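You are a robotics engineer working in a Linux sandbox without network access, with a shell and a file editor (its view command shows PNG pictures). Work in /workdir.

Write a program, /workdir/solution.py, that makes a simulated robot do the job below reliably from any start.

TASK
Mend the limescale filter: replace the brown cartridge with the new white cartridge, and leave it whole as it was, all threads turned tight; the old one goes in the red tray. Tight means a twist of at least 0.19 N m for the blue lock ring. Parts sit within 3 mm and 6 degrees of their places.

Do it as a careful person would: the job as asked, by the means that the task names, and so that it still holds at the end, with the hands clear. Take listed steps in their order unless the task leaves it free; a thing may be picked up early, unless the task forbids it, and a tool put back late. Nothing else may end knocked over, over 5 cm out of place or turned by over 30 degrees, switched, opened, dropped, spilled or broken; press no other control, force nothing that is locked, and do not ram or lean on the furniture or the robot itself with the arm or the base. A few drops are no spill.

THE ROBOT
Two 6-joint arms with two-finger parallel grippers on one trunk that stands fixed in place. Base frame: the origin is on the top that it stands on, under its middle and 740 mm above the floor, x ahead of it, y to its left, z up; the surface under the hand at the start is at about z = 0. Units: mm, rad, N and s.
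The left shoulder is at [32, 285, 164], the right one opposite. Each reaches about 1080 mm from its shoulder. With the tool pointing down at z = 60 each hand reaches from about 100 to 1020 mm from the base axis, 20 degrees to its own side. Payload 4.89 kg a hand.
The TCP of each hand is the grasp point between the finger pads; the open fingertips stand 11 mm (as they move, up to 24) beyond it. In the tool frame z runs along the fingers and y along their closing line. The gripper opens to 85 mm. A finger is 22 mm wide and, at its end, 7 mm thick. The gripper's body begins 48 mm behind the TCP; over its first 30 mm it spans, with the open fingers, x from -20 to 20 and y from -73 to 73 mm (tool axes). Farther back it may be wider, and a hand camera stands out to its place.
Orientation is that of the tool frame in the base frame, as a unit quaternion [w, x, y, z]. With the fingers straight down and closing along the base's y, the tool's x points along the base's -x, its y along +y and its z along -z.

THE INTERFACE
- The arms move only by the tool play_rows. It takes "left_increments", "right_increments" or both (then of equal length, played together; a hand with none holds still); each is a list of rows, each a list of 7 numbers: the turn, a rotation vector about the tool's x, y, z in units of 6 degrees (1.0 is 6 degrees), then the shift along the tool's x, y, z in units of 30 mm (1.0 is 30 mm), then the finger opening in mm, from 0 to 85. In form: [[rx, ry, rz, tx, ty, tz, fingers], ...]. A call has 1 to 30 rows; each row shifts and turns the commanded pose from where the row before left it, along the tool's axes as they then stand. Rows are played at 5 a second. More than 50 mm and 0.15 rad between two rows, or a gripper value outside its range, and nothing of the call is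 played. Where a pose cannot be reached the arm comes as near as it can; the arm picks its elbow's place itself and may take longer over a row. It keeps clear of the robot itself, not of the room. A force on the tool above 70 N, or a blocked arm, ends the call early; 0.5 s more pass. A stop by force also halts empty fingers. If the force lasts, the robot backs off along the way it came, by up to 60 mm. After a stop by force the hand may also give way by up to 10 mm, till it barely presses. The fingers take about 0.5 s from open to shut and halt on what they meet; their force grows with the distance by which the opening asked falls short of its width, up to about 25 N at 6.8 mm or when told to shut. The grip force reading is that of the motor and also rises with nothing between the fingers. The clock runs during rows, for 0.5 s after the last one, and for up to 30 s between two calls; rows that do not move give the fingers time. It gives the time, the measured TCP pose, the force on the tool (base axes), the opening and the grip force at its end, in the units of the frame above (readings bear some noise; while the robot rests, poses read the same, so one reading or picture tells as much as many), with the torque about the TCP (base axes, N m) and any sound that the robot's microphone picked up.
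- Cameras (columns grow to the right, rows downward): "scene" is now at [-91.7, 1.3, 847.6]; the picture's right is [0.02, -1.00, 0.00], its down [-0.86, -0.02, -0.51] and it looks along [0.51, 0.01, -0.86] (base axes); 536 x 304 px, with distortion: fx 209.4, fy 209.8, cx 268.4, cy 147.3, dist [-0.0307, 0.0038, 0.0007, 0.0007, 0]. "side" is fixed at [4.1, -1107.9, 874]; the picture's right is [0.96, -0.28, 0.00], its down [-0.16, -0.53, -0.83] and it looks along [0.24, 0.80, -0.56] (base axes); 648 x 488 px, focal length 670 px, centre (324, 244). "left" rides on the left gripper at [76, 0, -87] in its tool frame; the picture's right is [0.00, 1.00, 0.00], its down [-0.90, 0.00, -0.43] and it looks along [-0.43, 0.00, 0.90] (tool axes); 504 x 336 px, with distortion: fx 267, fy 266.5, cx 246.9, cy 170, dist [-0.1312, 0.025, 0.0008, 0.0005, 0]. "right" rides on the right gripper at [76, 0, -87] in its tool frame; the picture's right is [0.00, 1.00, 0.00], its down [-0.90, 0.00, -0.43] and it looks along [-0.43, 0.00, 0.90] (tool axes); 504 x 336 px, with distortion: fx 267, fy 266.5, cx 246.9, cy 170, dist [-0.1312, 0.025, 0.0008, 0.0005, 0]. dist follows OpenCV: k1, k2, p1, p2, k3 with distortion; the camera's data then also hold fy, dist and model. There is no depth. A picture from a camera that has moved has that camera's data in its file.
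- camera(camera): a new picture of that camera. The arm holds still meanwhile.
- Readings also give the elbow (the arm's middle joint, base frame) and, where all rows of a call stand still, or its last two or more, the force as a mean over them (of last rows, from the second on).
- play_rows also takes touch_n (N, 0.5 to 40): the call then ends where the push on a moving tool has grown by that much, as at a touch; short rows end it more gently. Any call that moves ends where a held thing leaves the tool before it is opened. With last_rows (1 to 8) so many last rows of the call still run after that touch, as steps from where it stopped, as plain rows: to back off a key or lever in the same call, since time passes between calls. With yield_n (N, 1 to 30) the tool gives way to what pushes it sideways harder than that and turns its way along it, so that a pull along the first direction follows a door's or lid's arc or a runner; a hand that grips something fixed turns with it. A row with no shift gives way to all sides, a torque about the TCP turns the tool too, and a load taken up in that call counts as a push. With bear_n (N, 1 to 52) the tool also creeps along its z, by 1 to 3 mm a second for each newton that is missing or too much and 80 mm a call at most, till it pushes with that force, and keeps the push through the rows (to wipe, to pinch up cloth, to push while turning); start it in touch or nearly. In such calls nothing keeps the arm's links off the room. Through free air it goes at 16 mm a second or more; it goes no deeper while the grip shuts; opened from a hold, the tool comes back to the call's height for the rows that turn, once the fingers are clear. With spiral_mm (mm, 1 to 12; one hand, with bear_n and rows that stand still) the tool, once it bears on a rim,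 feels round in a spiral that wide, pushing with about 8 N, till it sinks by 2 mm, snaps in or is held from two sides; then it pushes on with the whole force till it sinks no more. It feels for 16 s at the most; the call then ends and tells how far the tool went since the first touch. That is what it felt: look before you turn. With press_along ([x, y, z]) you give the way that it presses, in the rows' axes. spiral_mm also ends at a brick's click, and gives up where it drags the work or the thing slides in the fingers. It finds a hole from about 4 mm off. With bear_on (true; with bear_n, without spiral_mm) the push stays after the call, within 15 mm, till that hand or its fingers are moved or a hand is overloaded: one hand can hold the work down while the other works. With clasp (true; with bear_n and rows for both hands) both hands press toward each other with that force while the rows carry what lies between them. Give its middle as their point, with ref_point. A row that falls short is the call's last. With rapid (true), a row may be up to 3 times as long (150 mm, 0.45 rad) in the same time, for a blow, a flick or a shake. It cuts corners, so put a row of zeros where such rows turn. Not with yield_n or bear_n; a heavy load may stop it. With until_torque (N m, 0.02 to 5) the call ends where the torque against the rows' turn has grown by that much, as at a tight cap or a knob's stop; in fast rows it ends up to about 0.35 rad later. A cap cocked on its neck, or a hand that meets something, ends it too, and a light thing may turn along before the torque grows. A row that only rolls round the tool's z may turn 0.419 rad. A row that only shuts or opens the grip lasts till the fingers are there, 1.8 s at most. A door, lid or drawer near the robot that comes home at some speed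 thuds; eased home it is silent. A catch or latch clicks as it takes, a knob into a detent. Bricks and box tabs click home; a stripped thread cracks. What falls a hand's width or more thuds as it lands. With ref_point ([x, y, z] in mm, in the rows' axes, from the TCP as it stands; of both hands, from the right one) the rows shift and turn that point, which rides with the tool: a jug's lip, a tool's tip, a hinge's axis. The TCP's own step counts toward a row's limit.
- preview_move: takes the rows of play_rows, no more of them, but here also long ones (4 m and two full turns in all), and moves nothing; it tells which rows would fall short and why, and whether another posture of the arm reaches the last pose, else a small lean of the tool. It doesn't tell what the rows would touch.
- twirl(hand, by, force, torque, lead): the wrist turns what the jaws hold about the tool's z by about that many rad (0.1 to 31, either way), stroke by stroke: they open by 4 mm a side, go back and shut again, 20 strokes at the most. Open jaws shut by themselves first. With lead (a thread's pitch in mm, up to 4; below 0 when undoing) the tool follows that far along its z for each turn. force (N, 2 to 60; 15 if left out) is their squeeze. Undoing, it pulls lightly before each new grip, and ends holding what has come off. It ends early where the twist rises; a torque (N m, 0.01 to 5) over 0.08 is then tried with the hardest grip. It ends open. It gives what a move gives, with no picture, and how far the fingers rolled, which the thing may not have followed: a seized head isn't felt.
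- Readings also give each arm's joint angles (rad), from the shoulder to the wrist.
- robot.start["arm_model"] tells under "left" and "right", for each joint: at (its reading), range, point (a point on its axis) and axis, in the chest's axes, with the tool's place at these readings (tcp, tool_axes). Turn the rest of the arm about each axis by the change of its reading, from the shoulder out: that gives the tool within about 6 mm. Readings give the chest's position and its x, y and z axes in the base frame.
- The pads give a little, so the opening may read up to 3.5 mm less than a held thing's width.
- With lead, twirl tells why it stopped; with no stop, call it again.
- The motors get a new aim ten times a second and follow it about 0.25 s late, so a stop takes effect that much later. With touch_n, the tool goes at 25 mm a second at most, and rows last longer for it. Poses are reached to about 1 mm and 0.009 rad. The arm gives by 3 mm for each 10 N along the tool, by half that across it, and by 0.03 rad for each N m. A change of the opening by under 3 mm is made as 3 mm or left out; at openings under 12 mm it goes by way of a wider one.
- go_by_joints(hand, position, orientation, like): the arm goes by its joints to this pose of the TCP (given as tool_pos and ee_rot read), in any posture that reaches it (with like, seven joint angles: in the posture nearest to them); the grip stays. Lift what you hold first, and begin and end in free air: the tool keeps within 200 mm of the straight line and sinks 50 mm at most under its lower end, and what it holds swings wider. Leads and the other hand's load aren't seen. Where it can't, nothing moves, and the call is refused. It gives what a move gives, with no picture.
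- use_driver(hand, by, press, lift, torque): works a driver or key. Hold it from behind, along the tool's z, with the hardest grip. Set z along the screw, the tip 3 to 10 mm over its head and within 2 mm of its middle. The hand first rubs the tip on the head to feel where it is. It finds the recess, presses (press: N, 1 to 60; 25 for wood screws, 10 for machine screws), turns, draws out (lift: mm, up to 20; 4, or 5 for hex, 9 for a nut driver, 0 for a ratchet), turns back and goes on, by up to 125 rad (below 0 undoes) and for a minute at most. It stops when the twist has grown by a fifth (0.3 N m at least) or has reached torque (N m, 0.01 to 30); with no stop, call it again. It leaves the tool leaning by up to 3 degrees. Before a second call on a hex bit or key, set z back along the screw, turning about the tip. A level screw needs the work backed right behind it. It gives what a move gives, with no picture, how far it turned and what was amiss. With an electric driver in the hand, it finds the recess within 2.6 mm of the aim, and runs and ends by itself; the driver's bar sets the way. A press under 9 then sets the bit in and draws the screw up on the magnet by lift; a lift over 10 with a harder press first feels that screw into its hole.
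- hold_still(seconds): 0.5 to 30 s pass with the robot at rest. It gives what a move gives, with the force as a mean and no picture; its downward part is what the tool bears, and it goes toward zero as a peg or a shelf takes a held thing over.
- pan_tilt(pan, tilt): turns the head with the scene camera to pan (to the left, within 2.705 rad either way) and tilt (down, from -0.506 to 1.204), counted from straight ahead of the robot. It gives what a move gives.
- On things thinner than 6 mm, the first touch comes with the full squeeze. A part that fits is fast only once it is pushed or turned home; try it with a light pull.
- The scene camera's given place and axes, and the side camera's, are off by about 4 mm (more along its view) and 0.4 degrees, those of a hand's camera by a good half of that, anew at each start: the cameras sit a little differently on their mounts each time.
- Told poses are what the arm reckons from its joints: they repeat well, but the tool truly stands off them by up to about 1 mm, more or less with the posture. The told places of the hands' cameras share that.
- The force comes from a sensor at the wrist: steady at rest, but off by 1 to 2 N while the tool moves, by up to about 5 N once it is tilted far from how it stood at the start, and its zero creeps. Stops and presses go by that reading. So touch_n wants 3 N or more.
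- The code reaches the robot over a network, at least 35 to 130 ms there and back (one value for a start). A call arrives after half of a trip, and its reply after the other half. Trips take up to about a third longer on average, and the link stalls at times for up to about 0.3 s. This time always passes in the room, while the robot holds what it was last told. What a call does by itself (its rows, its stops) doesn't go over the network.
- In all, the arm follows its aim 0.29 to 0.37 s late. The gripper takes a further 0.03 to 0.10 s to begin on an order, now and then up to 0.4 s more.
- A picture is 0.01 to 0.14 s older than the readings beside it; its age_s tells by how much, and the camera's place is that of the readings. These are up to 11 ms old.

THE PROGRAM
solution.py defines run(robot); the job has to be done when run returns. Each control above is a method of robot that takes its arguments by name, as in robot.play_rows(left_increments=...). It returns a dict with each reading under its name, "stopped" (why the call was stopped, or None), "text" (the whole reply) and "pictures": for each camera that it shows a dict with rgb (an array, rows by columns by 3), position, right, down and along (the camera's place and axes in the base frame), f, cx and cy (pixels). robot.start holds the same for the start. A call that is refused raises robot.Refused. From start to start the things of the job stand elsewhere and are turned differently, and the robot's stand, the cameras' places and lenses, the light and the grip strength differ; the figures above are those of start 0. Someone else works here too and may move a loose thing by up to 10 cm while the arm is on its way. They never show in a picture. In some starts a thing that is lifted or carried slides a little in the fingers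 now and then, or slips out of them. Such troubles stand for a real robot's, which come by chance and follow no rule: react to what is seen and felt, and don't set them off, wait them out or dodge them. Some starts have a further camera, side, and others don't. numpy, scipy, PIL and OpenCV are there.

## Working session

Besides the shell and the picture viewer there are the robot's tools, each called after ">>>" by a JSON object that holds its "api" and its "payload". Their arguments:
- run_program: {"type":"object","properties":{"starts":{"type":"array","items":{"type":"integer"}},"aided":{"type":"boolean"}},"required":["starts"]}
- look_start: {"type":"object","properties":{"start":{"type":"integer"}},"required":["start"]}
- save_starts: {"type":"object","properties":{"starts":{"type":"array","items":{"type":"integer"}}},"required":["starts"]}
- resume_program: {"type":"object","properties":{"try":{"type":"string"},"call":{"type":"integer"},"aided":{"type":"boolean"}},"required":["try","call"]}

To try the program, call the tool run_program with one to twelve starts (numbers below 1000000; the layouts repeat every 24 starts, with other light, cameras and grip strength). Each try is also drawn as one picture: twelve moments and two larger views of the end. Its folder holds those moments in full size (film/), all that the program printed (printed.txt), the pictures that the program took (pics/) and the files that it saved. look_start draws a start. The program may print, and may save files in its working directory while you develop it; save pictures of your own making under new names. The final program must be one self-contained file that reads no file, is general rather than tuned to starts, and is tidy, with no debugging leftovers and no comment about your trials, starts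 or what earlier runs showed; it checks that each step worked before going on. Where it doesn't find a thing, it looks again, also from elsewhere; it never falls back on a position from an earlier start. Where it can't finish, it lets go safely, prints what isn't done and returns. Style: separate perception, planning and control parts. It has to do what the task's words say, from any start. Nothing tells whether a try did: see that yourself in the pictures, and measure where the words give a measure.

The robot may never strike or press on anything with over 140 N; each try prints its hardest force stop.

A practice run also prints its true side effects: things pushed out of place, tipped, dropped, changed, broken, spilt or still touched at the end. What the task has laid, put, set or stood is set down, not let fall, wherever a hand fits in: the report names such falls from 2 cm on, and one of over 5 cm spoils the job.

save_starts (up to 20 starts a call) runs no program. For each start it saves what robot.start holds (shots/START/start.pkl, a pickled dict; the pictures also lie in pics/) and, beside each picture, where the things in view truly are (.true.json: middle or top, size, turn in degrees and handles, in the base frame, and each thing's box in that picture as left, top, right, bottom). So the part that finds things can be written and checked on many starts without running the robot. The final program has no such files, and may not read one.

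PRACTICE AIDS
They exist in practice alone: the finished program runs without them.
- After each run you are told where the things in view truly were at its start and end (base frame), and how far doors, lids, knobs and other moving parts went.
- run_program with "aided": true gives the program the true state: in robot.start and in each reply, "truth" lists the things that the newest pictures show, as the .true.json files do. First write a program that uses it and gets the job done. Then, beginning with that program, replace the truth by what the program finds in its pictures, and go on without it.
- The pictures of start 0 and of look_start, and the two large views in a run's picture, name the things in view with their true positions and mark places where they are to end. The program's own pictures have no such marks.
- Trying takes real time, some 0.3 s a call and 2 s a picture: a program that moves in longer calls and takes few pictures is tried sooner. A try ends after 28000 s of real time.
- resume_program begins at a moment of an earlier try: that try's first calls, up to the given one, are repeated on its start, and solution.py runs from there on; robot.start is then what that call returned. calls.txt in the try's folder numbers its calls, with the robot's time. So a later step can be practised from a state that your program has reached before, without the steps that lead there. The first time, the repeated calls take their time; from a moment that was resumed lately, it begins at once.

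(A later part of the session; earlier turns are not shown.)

View /workdir/pics/side_zoom.png

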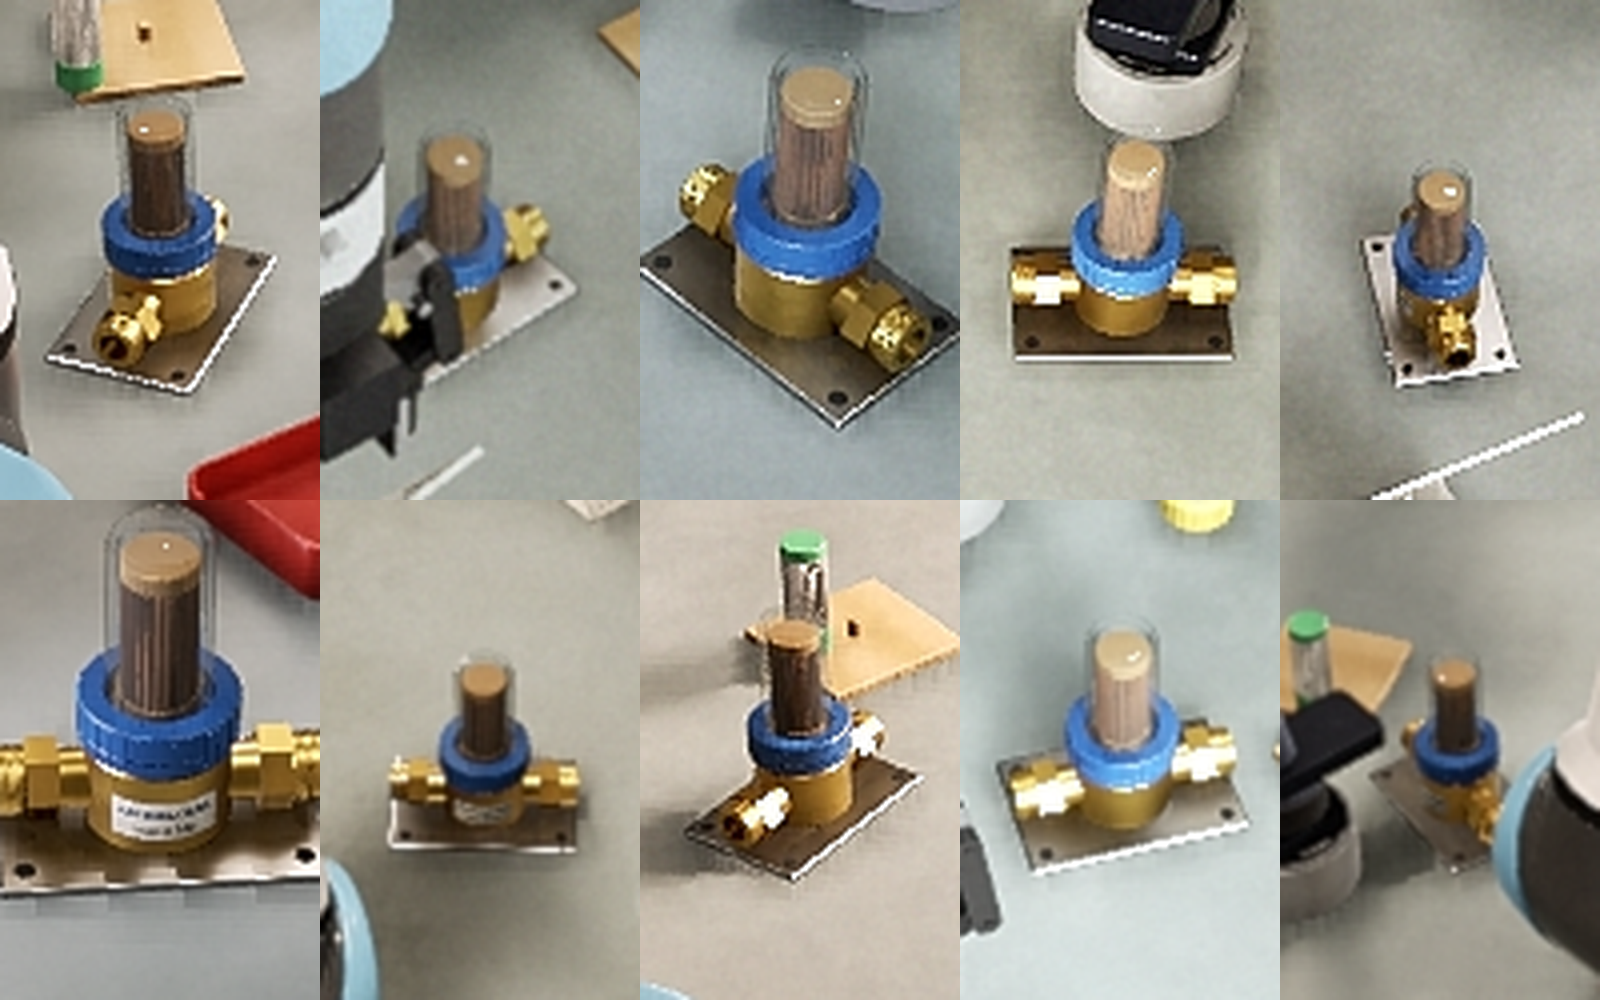

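View /workdir/pics/leaf0.png

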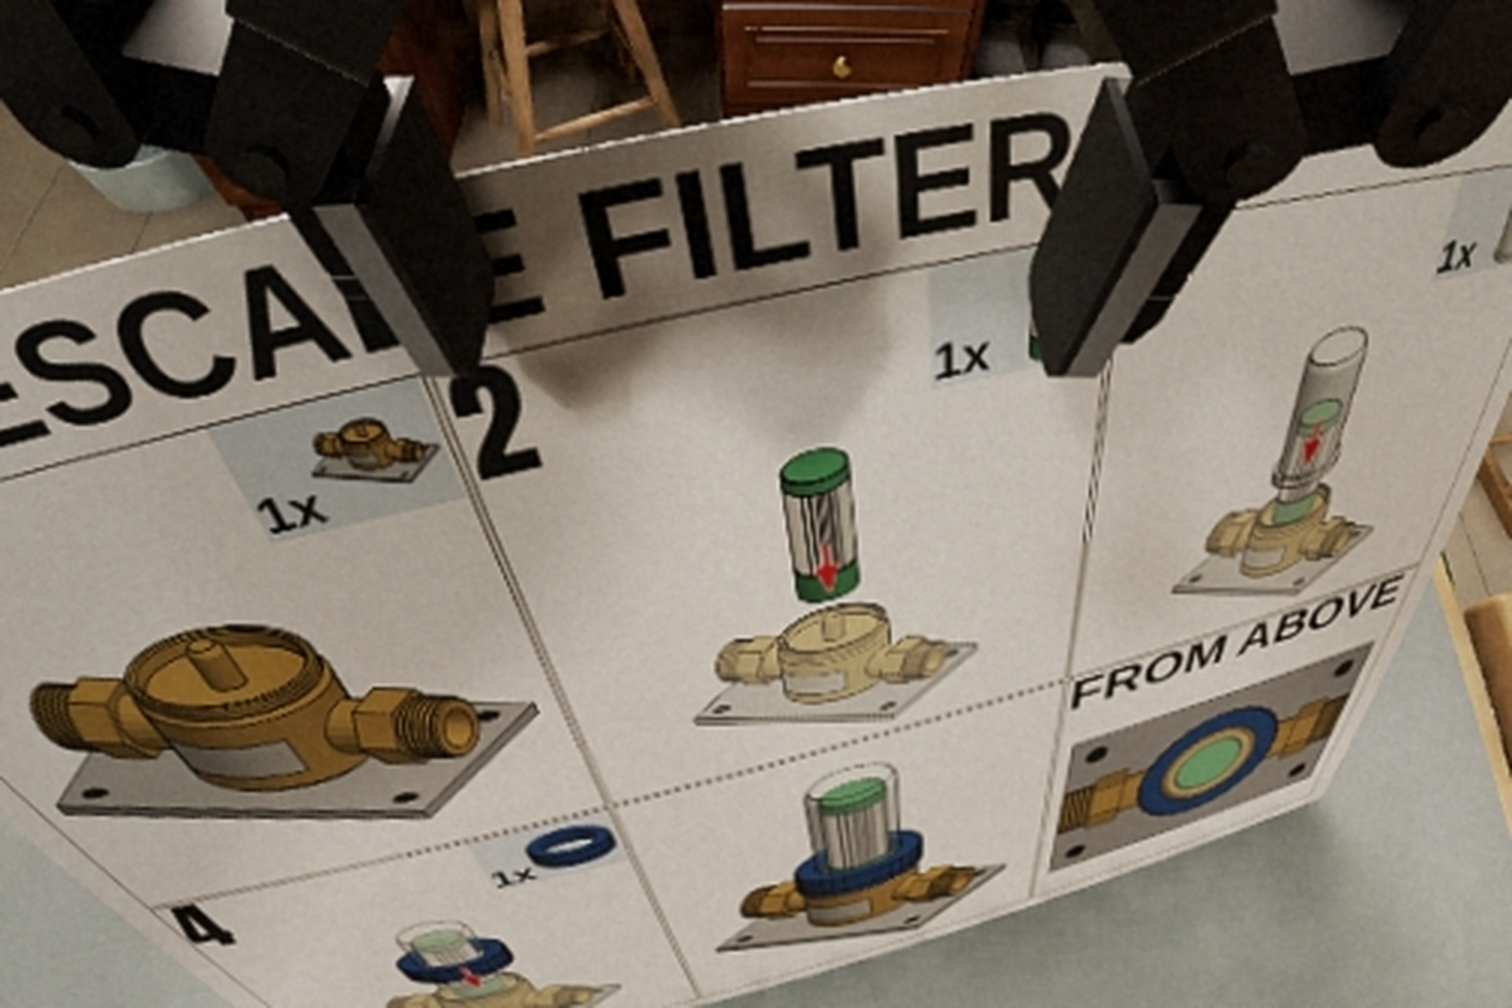

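```bash
mkdir -p /workdir/dev && cd /workdir/dev && cat > lib0.py <<'EOF'
import math, json, pickle
import numpy as np, cv2
from scipy.spatial.transform import Rotation as Rot
np.set_printoptions(precision=2, suppress=True, linewidth=160)
DOWN = np.array([[-1., 0, 0], [0, 1, 0], [0, 0, -1]])
def Rz(a): return Rot.from_rotvec([0, 0, a]).as_matrix()
def Ry(a): return Rot.from_rotvec([0, a, 0]).as_matrix()
def down(yaw=0., tilt=0.): return Rz(math.radians(yaw)) @ DOWN @ Ry(math.radians(tilt))
def q2R(q): return Rot.from_quat([q[1], q[2], q[3], q[0]]).as_matrix()
def R2q(R):
    q = Rot.from_matrix(R).as_quat(); return [float(q[3]), float(q[0]), float(q[1]), float(q[2])]
TRUTH = {}
class Arm:
    def __init__(s, robot, side):
        s.robot, s.side = robot, side
        s.take(robot.start); s.fing = 85. if s.opening > 80 else s.opening
    def take(s, r):
        s.r = r
        for t in r.get('truth', []) or []:
            if isinstance(t, dict): TRUTH[t['name']] = t
        k = s.side + '_'
        if k + 'tool_pos' in r:
            s.p = np.array(r[k + 'tool_pos'], float); s.R = q2R(r[k + 'ee_rot'])
            s.F = np.array(r[k + 'force']); s.T = np.array(r[k + 'wrist_torque'])
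            s.opening = r[k + 'opening']; s.gf = r[k + 'grip_force']; s.q = np.array(r[k + 'joint angles'])
        return r
    def rows(s, poses, fing=None):
        fing = s.fing if fing is None else fing
        p, R = s.p, s.R; out = []
        for p2, R2 in poses:
            rv = Rot.from_matrix(R.T @ R2).as_rotvec() / math.radians(6)
            out.append([*map(float, rv), *map(float, R.T @ (p2 - p) / 30), float(fing)])
            p, R = p2, R2
        return out
    def line(s, p, R=None, step=40., astep=.13):
        p = np.array(p, float); R = s.R if R is None else R
        rv = Rot.from_matrix(s.R.T @ R).as_rotvec()
        n = max(1, math.ceil(np.linalg.norm(p - s.p) / step), math.ceil(np.linalg.norm(rv) / astep))
        return [(s.p + (p - s.p) * i / n, s.R @ Rot.from_rotvec(rv * i / n).as_matrix()) for i in range(1, n + 1)]
    def play(s, rows, **kw):
        for i in range(0, len(rows), 30):
            r = s.take(s.robot.play_rows(**{s.side + '_increments': rows[i:i + 30]}, **kw))
            if r['stopped']: break
        return r
    def move(s, p, R=None, fing=None, step=40., astep=.13, **kw):
        if fing is not None: s.fing = fing
        return s.play(s.rows(s.line(p, R, step, astep)), **kw)
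    def grip(s, w, n=1):
        s.fing = w
        return s.play([[0, 0, 0, 0, 0, 0, w]] * n)
    def look(s, cam=None):
        r = s.robot.camera(camera=cam or s.side)
        for t in r.get('truth', []) or []:
            if isinstance(t, dict): TRUTH[t['name']] = t
        return r['pictures'][cam or s.side]
    def show(s, tag=''):
        print(tag, s.side, 'p', s.p, 'z', s.R[:, 2].round(3), 'yaw %.1f' % math.degrees(math.atan2(-s.R[0, 1], s.R[1, 1])), 'F', s.F, 'T', s.T, 'open', s.opening, 'gf', s.gf, 'stop', s.r.get('stopped'), 't', s.r.get('time'))
def truth(robot):
    for t in robot.start.get('truth', []): TRUTH[t['name']] = t
    return TRUTH
EOF
cat > e1.py <<'EOF'
def run(robot):
    T = truth(robot); print(list(T))
    R, L = Arm(robot, 'right'), Arm(robot, 'left')
    H = np.array(T['limescale filter head']['centre']); W = np.array(T['white cartridge']['centre'])
    r = R.move([R.p[0], R.p[1], 330]); R.show(); print(r['text']); print(r.keys(), list(r['pictures']))
    R.move([H[0], H[1], 330], down(0)); R.show(); R.look()
    R.move([H[0], H[1], 200], down(0)); R.show(); R.look()
    R.move([H[0], H[1], 155], down(0)); R.show(); R.look()
    r = robot.camera(camera='right'); print(r['text'], r.keys())
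    r = R.move([H[0], H[1], 70], down(0), fing=85, step=5, touch_n=4); R.show('touch'); print(r['text']); R.look(); R.look('side')
    R.move(R.p + [0, 0, 3]); R.show()
    R.grip(64); R.show()
    r = R.move([H[0], H[1], 60], down(0), step=3, touch_n=4); R.show('touch64'); R.look(); R.look('side')
    R.move(R.p + [0, 0, 1.5]); R.show()
    r = R.grip(50); R.show(); print(r['text']); R.look(); R.look('side')
    R.grip(70)
    R.move([H[0], H[1], 250]); R.move([H[0]+50, H[1]-250, 330]); R.show()
    L.move([W[0], W[1], 300], down(0)); L.look()
    L.move([W[0], W[1], 130], down(0)); L.look(); L.show()
    L.move([W[0], W[1], 200], down(0))
    L.move([H[0], H[1]+90, 200], down(-90, -50)); L.show(); L.look()
    L.move([H[0], H[1]+70, 100], down(-90, -50)); L.show(); L.look(); L.look('side')
EOF
cat lib0.py e1.py > ../solution.py
```

```text
(no output)
```

>>> {"api": "run_program", "payload": {"starts": [0], "aided": true}}

```text
start 0: the program ran to its end; ended at 34 s after 33 calls; force stops 0; side effects: none; picture: runs/003_start0/film.png
truly, at the start (base frame, mm): limescale filter head middle [227.0, -33.0, 29.0], turned -127.0 degrees; white cartridge middle [229.0, 181.0, 46.0], turned -122.0 degrees; clear filter dome middle [227.0, -33.0, 85.0], turned -127.0 degrees; blue lock ring middle [227.0, -33.0, 52.0], turned -127.0 degrees; brown cartridge middle [227.0, -33.0, 80.0], turned -127.0 degrees; scale scrap top [277.0, -233.0, 4.0], turned -75.0 degrees; limescale filter leaflet middle [550.0, -278.0, 133.0], turned -75.0 degrees; red tray middle [277.0, -233.0, 15.0], turned -75.0 degrees; blue pyjama top middle [549.0, 418.0, 23.0], its own corners (two of the hem, then the upper outer ends) [[460.0, 398.0, 2.0], [530.0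, 339.0, 15.0], [604.0, 330.0, 11.0], [514.0, 519.0, 1.0]], the middle of its top edge [656.0, 384.0, 14.0], 24% lying open; cartridge stand middle [276.0, 214.0, 10.0], turned -93.0 degrees
truly, at the end (base frame, mm): limescale filter head middle [227.0, -33.0, 29.0], turned -127.0 degrees; white cartridge middle [229.0, 181.0, 46.0], turned -122.0 degrees; clear filter dome middle [227.0, -33.0, 85.0], turned -127.0 degrees; blue lock ring middle [227.0, -33.0, 52.0], turned -127.0 degrees; brown cartridge middle [227.0, -33.0, 80.0], turned -127.0 degrees; scale scrap top [277.0, -233.0, 4.0], turned -75.0 degrees; cartridge stand middle [276.0, 214.0, 10.0], turned -93.0 degrees; yellow soap middle [25.0, 145.0, 11.0], turned -81.0 degrees; red tray middle [277.0, -233.0, 15.0], turned -75.0 degrees; limescale filter leaflet middle [550.0, -278.0, 133.0], turned -75.0 degrees
he tool's z of: [2.094, -3.84]
chest position: [0.0, -0.0, 164.1]
chest axes: [[1.0, 0.0, 0.0], [0.0, 1.0, 0.0], [0.0, 0.0, 1.0]]
head pan, tilt: [0.021, 1.03]
stopped in row 18 (right hand): the force on the tool changed by as much as was asked; the commanded pose now lies on the row's line, as far along as the tool got
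 right p [227.5 -33.5  82.6] z [ 0.  0. -1.] yaw -0.1 F [-0.1 -0.2 -0.6] T [ 0.03 -0.02  0.  ] open 85.2 gf 0.1 stop None t 12.7
 right p [227.5 -33.5  82.6] z [ 0.  0. -1.] yaw -0.1 F [-0.3 -0.5 -0.6] T [ 0.06 -0.04  0.  ] open 64.5 gf 0.0 stop None t 13.8
touch64 right p [227.6 -33.6  79.8] z [ 0.  0. -1.] yaw -0.1 F [ 0.1 -0.3  1.3] T [0.01 0.05 0.01] open 64.5 gf 0.1 stop stopped in row 3 (right hand): the force on the tool changed by as much as was asked; the commanded pose now lies on the row's line, as far along as the tool got t 15.1
 right p [227.7 -33.6  80.9] z [ 0.  0. -1.] yaw -0.1 F [ 0.1 -0.6  0.6] T [0.05 0.03 0.  ] open 64.5 gf 0.0 stop None t 16.3
 right p [227.7 -33.6  81.3] z [ 0.  0. -1.] yaw -0.1 F [ 0.1 -0.9  1.6] T [ 0.    0.02 -0.01] open 50.5 gf 0.3 stop None t 17.4
time: 17.4
left_tool_pos: [529.8, 185.1, 354.2]
left_ee_rot: [0.0, 0.0, 1.0, 0.0]
left_force: [0.0, 0.1, -0.3]
left_mean force: [0.07, 0.14, -0.07]
left_wrist_torque: [-0.01, 0.0, 0.0]
left_opening: 85.2
left_grip_force: 0.0
left_joint angles: [0.206, 0.037, 0.0, 1.515, 1.552, 1.571, 0.206]
left_elbow: [74.0, 410.0, 588.9]
right_tool_pos: [227.7, -33.6, 81.3]
right_ee_rot: [0.0, 0.001, 1.0, 0.0]
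right_force: [0.1, -0.9, 1.6]
right_mean force: [0.0, -0.88, 1.21]
right_wrist_torque: [0.0, 0.02, -0.01]
right_opening: 50.5
right_grip_force: 0.3
right_joint angles: [0.838, 0.024, 0.0, 2.29, 2.314, 1.571, 0.84]
right_elbow: [62.0, -407.0, 589.1]
right joints allow a turn about the tool's z of: [2.094, -3.84]
chest position: [0.0, -0.0, 164.1]
chest axes: [[1.0, 0.0, 0.0], [0.0, 1.0, 0.0], [0.0, 0.0, 1.0]]
head pan, tilt: [0.021, 1.03]
 right p [ 276.8 -282.3  330.2] z [ 0.    0.01 -1.  ] yaw -0.1 F [-0.2 -0.1 -0.4] T [-0.03 -0.01 -0.01] open 70.5 gf 0.3 stop None t 22.8
 left p [228.8 180.9 130.2] z [-0.  0. -1.] yaw -0.0 F [0.3 0.5 0.7] T [-0.07  0.04  0.02] open 85.2 gf 0.0 stop None t 27.0
 left p [227.   57.1 199.7] z [-0.   -0.77 -0.64] yaw -90.0 F [ 1.   1.6 -2.9] T [-0.45  0.08 -0.07] open 85.2 gf 0.0 stop None t 31.9
 left p [226.5  42.6 128. ] z [-0.   -0.77 -0.65] yaw -90.1 F [ 1.   1.8 -2.8] T [-0.46  0.07 -0.07] open 85.2 gf 0.0 stop None t 33.3
```

```bash
cd /workdir/runs/003_start0; head -c 5000 printed.txt | grep -v '^left_\|^chest\|^head pan'; ls pics film; cat calls.txt | cut -c1-150 | head -40
cat > /workdir/dev/mont.py <<'EOF'
import sys
from PIL import Image, ImageDraw
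out, cols, scale = sys.argv[1], int(sys.argv[2]), float(sys.argv[3])
fs = sys.argv[4:]
ims=[Image.open(f).convert('RGB') for f in fs]
w=int(max(i.width for i in ims)*scale); h=int(max(i.height for i in ims)*scale)
W=Image.new('RGB',(w*cols,h*((len(ims)+cols-1)//cols)))
for k,(f,im) in enumerate(zip(fs,ims)):
    im=im.resize((int(im.width*scale),int(im.height*scale)),Image.LANCZOS)
    ImageDraw.Draw(im).text((3,3),f[-34:],fill=(255,255,0))
    W.paste(im,((k%cols)*w,(k//cols)*h))
W.save(out)
EOF
```

```text
['limescale filter head', 'white cartridge', 'clear filter dome', 'blue lock ring', 'brown cartridge', 'scale scrap', 'limescale filter leaflet', 'red tray', 'blue pyjama top', 'cartridge stand']
 right p [ 566.8 -263.   330. ] z [ 0.  0. -1.] yaw -0.1 F [-0.6 -0.6 -0.6] T [ 0.06 -0.08 -0.01] open 85.2 gf 0.1 stop None t 1.2
time: 1.2
right_tool_pos: [566.8, -263.0, 330.0]
right_ee_rot: [0.0, 0.001, 1.0, 0.001]
right_force: [-0.6, -0.6, -0.6]
right_wrist_torque: [0.06, -0.08, -0.01]
right_opening: 85.2
right_grip_force: 0.1
right_joint angles: [0.044, 0.051, 0.0, 1.562, 1.613, 1.569, 0.045]
right_elbow: [80.8, -412.2, 588.0]
right joints allow a turn about the tool's z of: [2.967, -2.967]
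dict_keys(['stopped', 'text', 'time', 'left_tool_pos', 'left_ee_rot', 'left_force', 'left_wrist_torque', 'left_opening', 'left_grip_force', 'left_joint angles', 'left_elbow', 'right_tool_pos', 'right_ee_rot', 'right_force', 'right_wrist_torque', 'right_opening', 'right_grip_force', 'right_joint angles', 'right_elbow', "right joints allow a turn about the tool's z of", 'chest position', 'chest axes', 'head pan, tilt', 'truth', 'pictures']) []
 right p [226.9 -32.8 330.2] z [ 0. -0. -1.] yaw -0.1 F [-0.4 -0.1 -0.4] T [ 0.   -0.07 -0.01] open 85.2 gf 0.1 stop None t 4.1
 right p [226.7 -33.3 199.7] z [-0. -0. -1.] yaw -0.1 F [-0.2  0.4  1.2] T [-0.06 -0.04  0.04] open 85.2 gf 0.1 stop None t 5.8
 right p [227.6 -31.9 155.3] z [-0. -0. -1.] yaw 0.3 F [ 0.1 -0.7  0.8] T [0.1  0.01 0.03] open 85.2 gf 0.0 stop None t 7.1
taken dict_keys(['stopped', 'text', 'taken', 'truth', 'pictures'])
touch right p [227.5 -33.3  79.7] z [ 0.  0. -1.] yaw -0.1 F [-0.6 -0.2  1.4] T [ 0.01 -0.08  0.02] open 85.2 gf 0.0 stop stopped in row 18 (right hand): the force on the tool changed by as much as was asked; the commanded pose now lies on the row's line, as far along as the tool got t 11.5
time: 11.5
right_tool_pos: [227.5, -33.3, 79.7]
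right_ee_rot: [0.0, 0.001, 1.0, 0.001]
right_force: [-0.6, -0.2, 1.4]
right_wrist_torque: [0.01, -0.08, 0.02]
right_opening: 85.2
right_grip_force: 0.0
right_joint angles: [0.838, 0.028, 0.0, 2.292, 2.323, 1.571, 0.84]
right_elbow: [63.1, -406.0, 589.0]
right joints allow a turn about the tool's z of: [2.094, -3.84]
stopped in row 18 (right hand): the force on the tool changed by as much as was asked; the commanded pose now lies on the row's line, as far along as the tool got
 right p [227.5 -33.5  82.6] z [ 0.  0. -1.] yaw -0.1 F [-0.1 -0.2 -0.6] T [ 0.03 -0.02  0.  ] open 85.2 gf 0.1 stop None t 12.7
 right p [227.5 -33.5  82.6] z [ 0.  0. -1.] yaw -0.1 F [-0.3 -0.5 -0.6] T [ 0.06 -0.04  0.  ] open 64.5 gf 0.0 stop None t 13.8
touch64 right p [227.6 -33.6  79.8] z [ 0.  0. -1.] yaw -0.1 F [ 0.1 -0.3  1.3] T [0.01 0.05 0.01] open 64.5 gf 0.1 stop stopped in row 3 (right hand): the force on the tool changed by as much as was asked; the commanded pose now lies on the row's line, as far along as the tool got t 15.1
 right p [227.7 -33.6  80.9] z [ 0.  0. -1.] yaw -0.1 F [ 0.1 -0.6  0.6] T [0.05 0.03 0.  ] open 64.5 gf 0.0 stop None t 16.3
 right p [227.7 -33.6  81.3] z [ 0.  0. -1.] yaw -0.1 F [ 0.1 -0.9  1.6] T [ 0.    0.02 -0.01] open 50.5 gf 0.3 stop None t 17.4
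time: 17.4
right_tool_pos: [227.7, -33.6, 81.3]
right_ee_rot: [0.0, 0.001, 1.0, 0.0]
right_force: [0.1, -0.9, 1.6]
right_mean force: [0.0, -0.88, 1.21]
right_wrist_torque: [0.0, 0.02, -0.01]
right_opening: 50.5
right_grip_force: 0.3
right_joint angles: [0.838, 0.024, 0.0, 2.29, 2.314, 1.571, 0.84]
right_elbow: [62.0, -407.0, 589.1]
right joints allow a turn about the tool's z of: [2.094, -3.84]
 right p [ 276.8 -282.3  330.2] z [ 0.    0.01 -1.  ] yaw -0.1 F [-0.2 -0.1 -0.4] T [-0.03 -0.01 -0.01] open 70.5 gf 0.3 stop Non
film:
00_0s.png
01_6s.png
02_6s.png
03_12s.png
04_17s.png
05_17s.png
06_23s.png
07_23s.png
08_28s.png
09_33s.png
10_33s.png
11_34s.png

pics:
000_left.json
000_left.png
000_right.json
000_right.png
000_scene.json
000_scene.png
000_side.json
000_side.png
003_right.json
003_right.png
006_right.json
006_right.png
008_right.json
008_right.png
009_right.json
009_right.png
012_right.json
012_right.png
013_side.json
013_side.png
017_right.json
017_right.png
018_side.json
018_side.png
022_right.json
022_right.png
023_side.json
023_side.png
029_left.json
029_left.png
031_left.json
031_left.png
035_left.json
035_left.png
038_left.json
038_left.png
039_side.json
039_side.png
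1 1.2 s play_rows
2 4.1 s play_rows
3 4.2 s camera
4 5.8 s play_rows
5 5.9 s camera
6 7.1 s play_rows
7 7.1 s camera
8 7.2 s camera
9 11.5 s play_rows
10 11.6 s camera
11 11.7 s camera
12 12.7 s play_rows
13 13.8 s play_rows
14 15.1 s play_rows
15 15.2 s camera
16 15.3 s camera
17 16.3 s play_rows
18 17.4 s play_rows
19 17.5 s camera
20 17.7 s camera
21 18.9 s play_rows
22 20.6 s play_rows
23 22.8 s play_rows
24 25.2 s play_rows
25 25.3 s camera
26 27.0 s play_rows
27 27.1 s camera
28 28.3 s play_rows
29 31.9 s play_rows
30 32.0 s camera
31 33.3 s play_rows
32 33.4 s camera
33 33.5 s camera
```

```bash
cd /workdir/runs/003_start0/pics; python3 /workdir/dev/mont.py /workdir/pics/m.png 3 1.1 003_right.png 006_right.png 008_right.png 012_right.png 017_right.png 022_right.png 029_left.png 031_left.png 035_left.png 038_left.png; python3 -c "
from PIL import Image
W=Image.new('RGB',(1600,600))
for k,f in enumerate(['013','018','023','039']):
    W.paste(Image.open(f+'_side.png').crop((230,180,330,330)).resize((400,600),Image.LANCZOS),(k*400,0))
W.save('/workdir/pics/m2.png')"
```

```text
(no output)
```

View /workdir/pics/m.png

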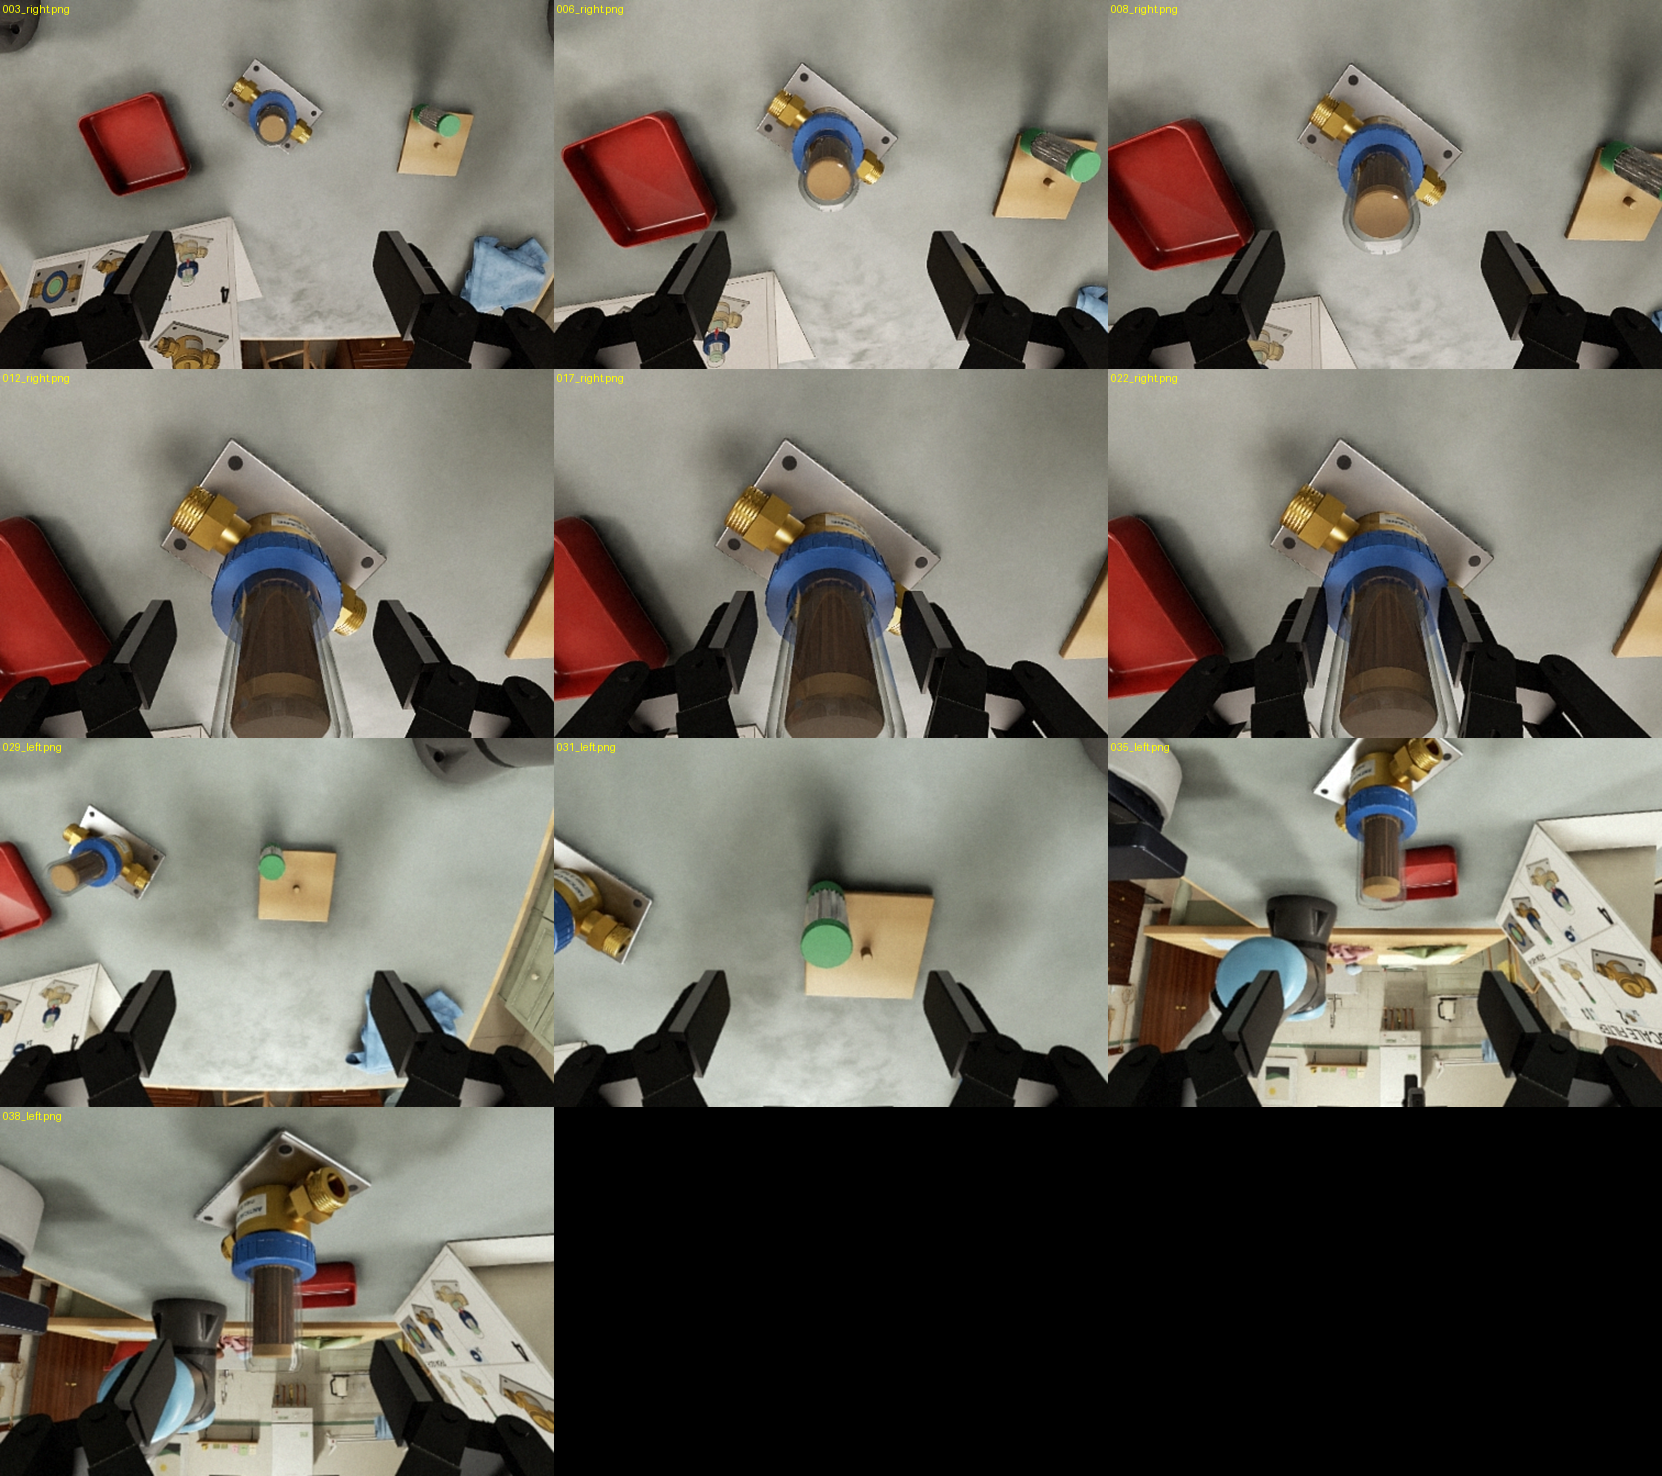

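View /workdir/pics/m2.png

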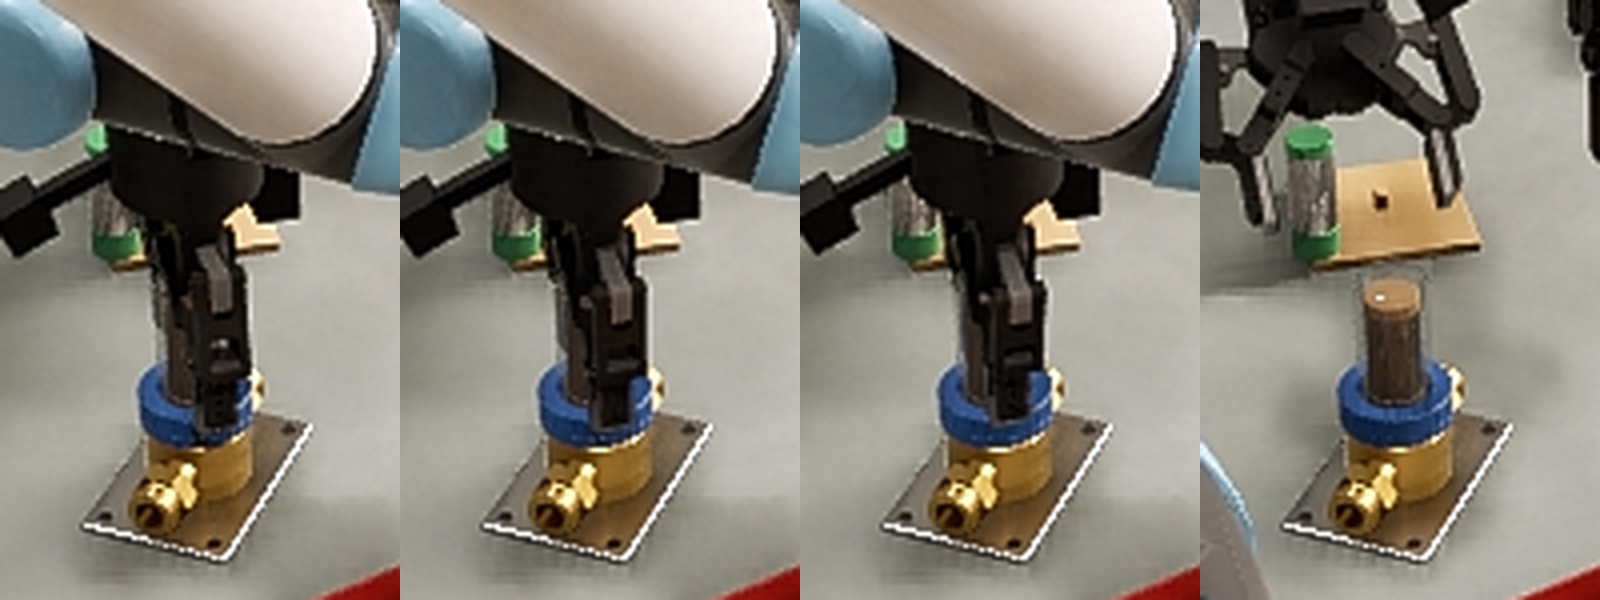

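```bash
cd /workdir/dev && cat > e2.py <<'EOF'
def ring_pose(H, yaw, z, tilt=55, back=8):
    R = down(yaw, tilt)
    return np.array([H[0], H[1], z]) - R[:, 2] * back, R
def orbit(A, H, y0, y1, z0, z1, dy=7.5, **kw):
    n = max(1, math.ceil(abs(y1 - y0) / dy))
    return A.play(A.rows([ring_pose(H, y0 + (y1 - y0) * i / n, z0 + (z1 - z0) * i / n) for i in range(1, n + 1)]), **kw)
def rs(A):
    A.look('scene')
    for k in ('blue lock ring', 'clear filter dome', 'limescale filter head'):
        t = TRUTH[k]; print('      ', k, t['centre'], t['yaw'], t['tilt'], end='')
    print()
def run(robot):
    T = truth(robot)
    R, L = Arm(robot, 'right'), Arm(robot, 'left')
    H = np.array(T['limescale filter head']['centre'])
    R.move([R.p[0], R.p[1], 330])
    R.move([H[0], H[1], 300], down(0))
    p, Q = ring_pose(H, 0, 55)
    R.move(p - Q[:, 2] * 70 + [0, 0, 30], Q); R.show(); R.look()
    R.move(p - Q[:, 2] * 50, Q); R.show(); R.look()
    R.move(p, Q, step=5, touch_n=5); R.show(); R.look(); R.look('side')
    R.move(p, Q); R.show()
    rows = R.rows([ring_pose(H, y, 55) for y in range(7, 200, 7)])
    print(robot.preview_move(right_increments=rows))
    rows = R.rows([ring_pose(H, -y, 55) for y in range(7, 200, 7)])
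    print(robot.preview_move(right_increments=rows))
    z = 55
    for k in range(10):
        R.grip(45); R.show('grip')
        if k == 0:
            R.look()
            for y in range(0, 12, 2):
                orbit(R, H, y, y + 2, z, z); R.show('  small')
            rs(R)
            for y in range(12, 90, 13):
                orbit(R, H, y, y + 13, z, z); R.show('  mid')
        else:
            orbit(R, H, 0, 45, z, z + .25); R.show('  half')
            r = orbit(R, H, 45, 90, z + .25, z + .5); R.show('  end'); z += .5
            if 'sound' in r['text']: print(r['text'])
        rs(R)
        R.grip(72)
        orbit(R, H, 90, 0, z, z); R.show('back')
    R.look(); R.look('side')
EOF
cat lib0.py e2.py > ../solution.py
```

```text
(no output)
```

>>> {"api": "run_program", "payload": {"starts": [0], "aided": true}}

```text
start 0: the program ran to its end; ended at 123 s after 86 calls; force stops 0; side effects: none; picture: runs/004_start0/film.png
truly, at the start (base frame, mm): limescale filter head middle [227.0, -33.0, 29.0], turned -127.0 degrees; white cartridge middle [229.0, 181.0, 46.0], turned -122.0 degrees; clear filter dome middle [227.0, -33.0, 85.0], turned -127.0 degrees; blue lock ring middle [227.0, -33.0, 52.0], turned -127.0 degrees; brown cartridge middle [227.0, -33.0, 80.0], turned -127.0 degrees; scale scrap top [277.0, -233.0, 4.0], turned -75.0 degrees; limescale filter leaflet middle [550.0, -278.0, 133.0], turned -75.0 degrees; red tray middle [277.0, -233.0, 15.0], turned -75.0 degrees; blue pyjama top middle [549.0, 418.0, 23.0], its own corners (two of the hem, then the upper outer ends) [[460.0, 398.0, 2.0], [530.0, 339.0, 15.0], [604.0, 330.0, 11.0], [514.0, 519.0, 1.0]], the middle of its top edge [656.0, 384.0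, 14.0], 24% lying open; cartridge stand middle [276.0, 214.0, 10.0], turned -93.0 degrees
truly, at the end (base frame, mm): limescale filter head middle [227.0, -35.0, 29.0], turned -92.0 degrees; white cartridge middle [229.0, 181.0, 46.0], turned -122.0 degrees; clear filter dome middle [227.0, -35.0, 85.0], turned -97.0 degrees; blue lock ring middle [227.0, -35.0, 54.0], turned 46.0 degrees; brown cartridge middle [227.0, -36.0, 80.0], turned -97.0 degrees; scale scrap top [277.0, -233.0, 4.0], turned -75.0 degrees; red tray middle [277.0, -233.0, 15.0], turned -75.0 degrees; cartridge stand middle [276.0, 214.0, 10.0], turned -93.0 degrees; yellow soap middle [25.0, 145.0, 11.0], turned -81.0 degrees; limescale filter leaflet middle [550.0, -278.0, 133.0], turned -75.0 degrees; blue pyjama top middle [549.0, 418.0, 23.0], its own corners (two of the hem, then the upper outer ends) [[460.0, 398.0, 2.0], [530.0, 339.0, 15.0], [604.0, 330.0, 11.0], [514.0, 519.0, 1.0]], the middle of its top edge [656.0, 384.0, 14.0], 24% lying open
 stop None t 87.4
       blue lock ring [228.0, -32.0, 54.0] 135.0 0       clear filter dome [227.0, -33.0, 85.0] 99.0 0       limescale filter head [228.0, -32.0, 29.0] 100.0 0
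back right p [232.8 -33.7  58.9] z [-0.82 -0.01 -0.57] yaw 0.3 F [-0.4 -0.7  0.7] T [ 0.   -0.13 -0.04] open 72.5 gf 0.1 stop None t 92.7
grip right p [233.6 -33.8  59.4] z [-0.82  0.   -0.57] yaw -0.1 F [0.4 2.6 1.5] T [ 0.1  -0.09 -0.08] open 56.0 gf 24.5 stop None t 94.1
  half right p [230.5 -28.9  60.7] z [-0.57 -0.59 -0.57] yaw 45.3 F [ -0.3  -0.9 -11.5] T [-0.03  0.01 -0.05] open 56.0 gf 25.2 stop None t 96.1
  end right p [226.6 -26.7  62.7] z [-0.01 -0.82 -0.57] yaw 89.8 F [ -0.3  -1.3 -11.5] T [-0.02  0.03  0.04] open 56.0 gf 24.7 stop None t 98.0
       blue lock ring [226.0, -32.0, 57.0] -134.0 0       clear filter dome [226.0, -33.0, 89.0] -178.0 0       limescale filter head [226.0, -32.0, 33.0] -177.0 0
back right p [234.7 -32.8  65.5] z [-0.82  0.   -0.58] yaw 0.0 F [ 0.1 -0.9  0.6] T [ 0.03 -0.09 -0.08] open 72.5 gf 0.1 stop None t 102.9
grip right p [235.1 -33.   65.6] z [-0.82 -0.   -0.58] yaw 0.1 F [ 1.2 -2.9  0.8] T [ 0.04 -0.08 -0.06] open 56.0 gf 24.9 stop None t 104.3
  half right p [232.6 -27.   65.8] z [-0.58 -0.57 -0.58] yaw 44.6 F [ 3.3 -0.1  5.6] T [ 0.01  0.08 -0.11] open 56.0 gf 24.8 stop None t 106.3
  end right p [226.6 -24.9  65.9] z [ 0.   -0.82 -0.57] yaw 90.2 F [ 3.9  2.2 13.1] T [-0.17  0.12 -0.04] open 56.0 gf 24.2 stop None t 108.2
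       blue lock ring [226.0, -33.0, 54.0] -44.0 0       clear filter dome [227.0, -33.0, 85.0] -179.0 0       limescale filter head [226.0, -33.0, 29.0] -177.0 0
back right p [232.9 -35.   59.4] z [-0.82 -0.01 -0.57] yaw 0.4 F [-1.  -1.   0.1] T [ 0.03 -0.1  -0.1 ] open 72.5 gf 0.0 stop None t 113.1
grip right p [233.9 -34.3  60.2] z [-0.82 -0.   -0.57] yaw 0.3 F [0.6 1.1 1.9] T [ 0.14 -0.1  -0.13] open 56.0 gf 24.7 stop None t 114.2
  half right p [229.9 -28.9  60.6] z [-0.58 -0.58 -0.57] yaw 45.0 F [ -0.9  -1.7 -10.7] T [ 0.1  -0.07 -0.05] open 56.0 gf 25.2 stop None t 116.2
  end right p [227.8 -26.7  65.1] z [-0.   -0.82 -0.57] yaw 89.9 F [ -0.7  -0.3 -11.6] T [-0.1  -0.01  0.08] open 56.0 gf 24.7 stop None t 118.2
       blue lock ring [227.0, -34.0, 59.0] 46.0 0       clear filter dome [227.0, -34.0, 90.0] -94.0 0       limescale filter head [227.0, -34.0, 34.0] -92.0 0
back right p [234.3 -32.8  66.2] z [-0.82 -0.   -0.58] yaw -0.0 F [-0.1 -1.3  0.7] T [ 0.05 -0.09 -0.1 ] open 72.5 gf 0.1 stop None t 123.2
```

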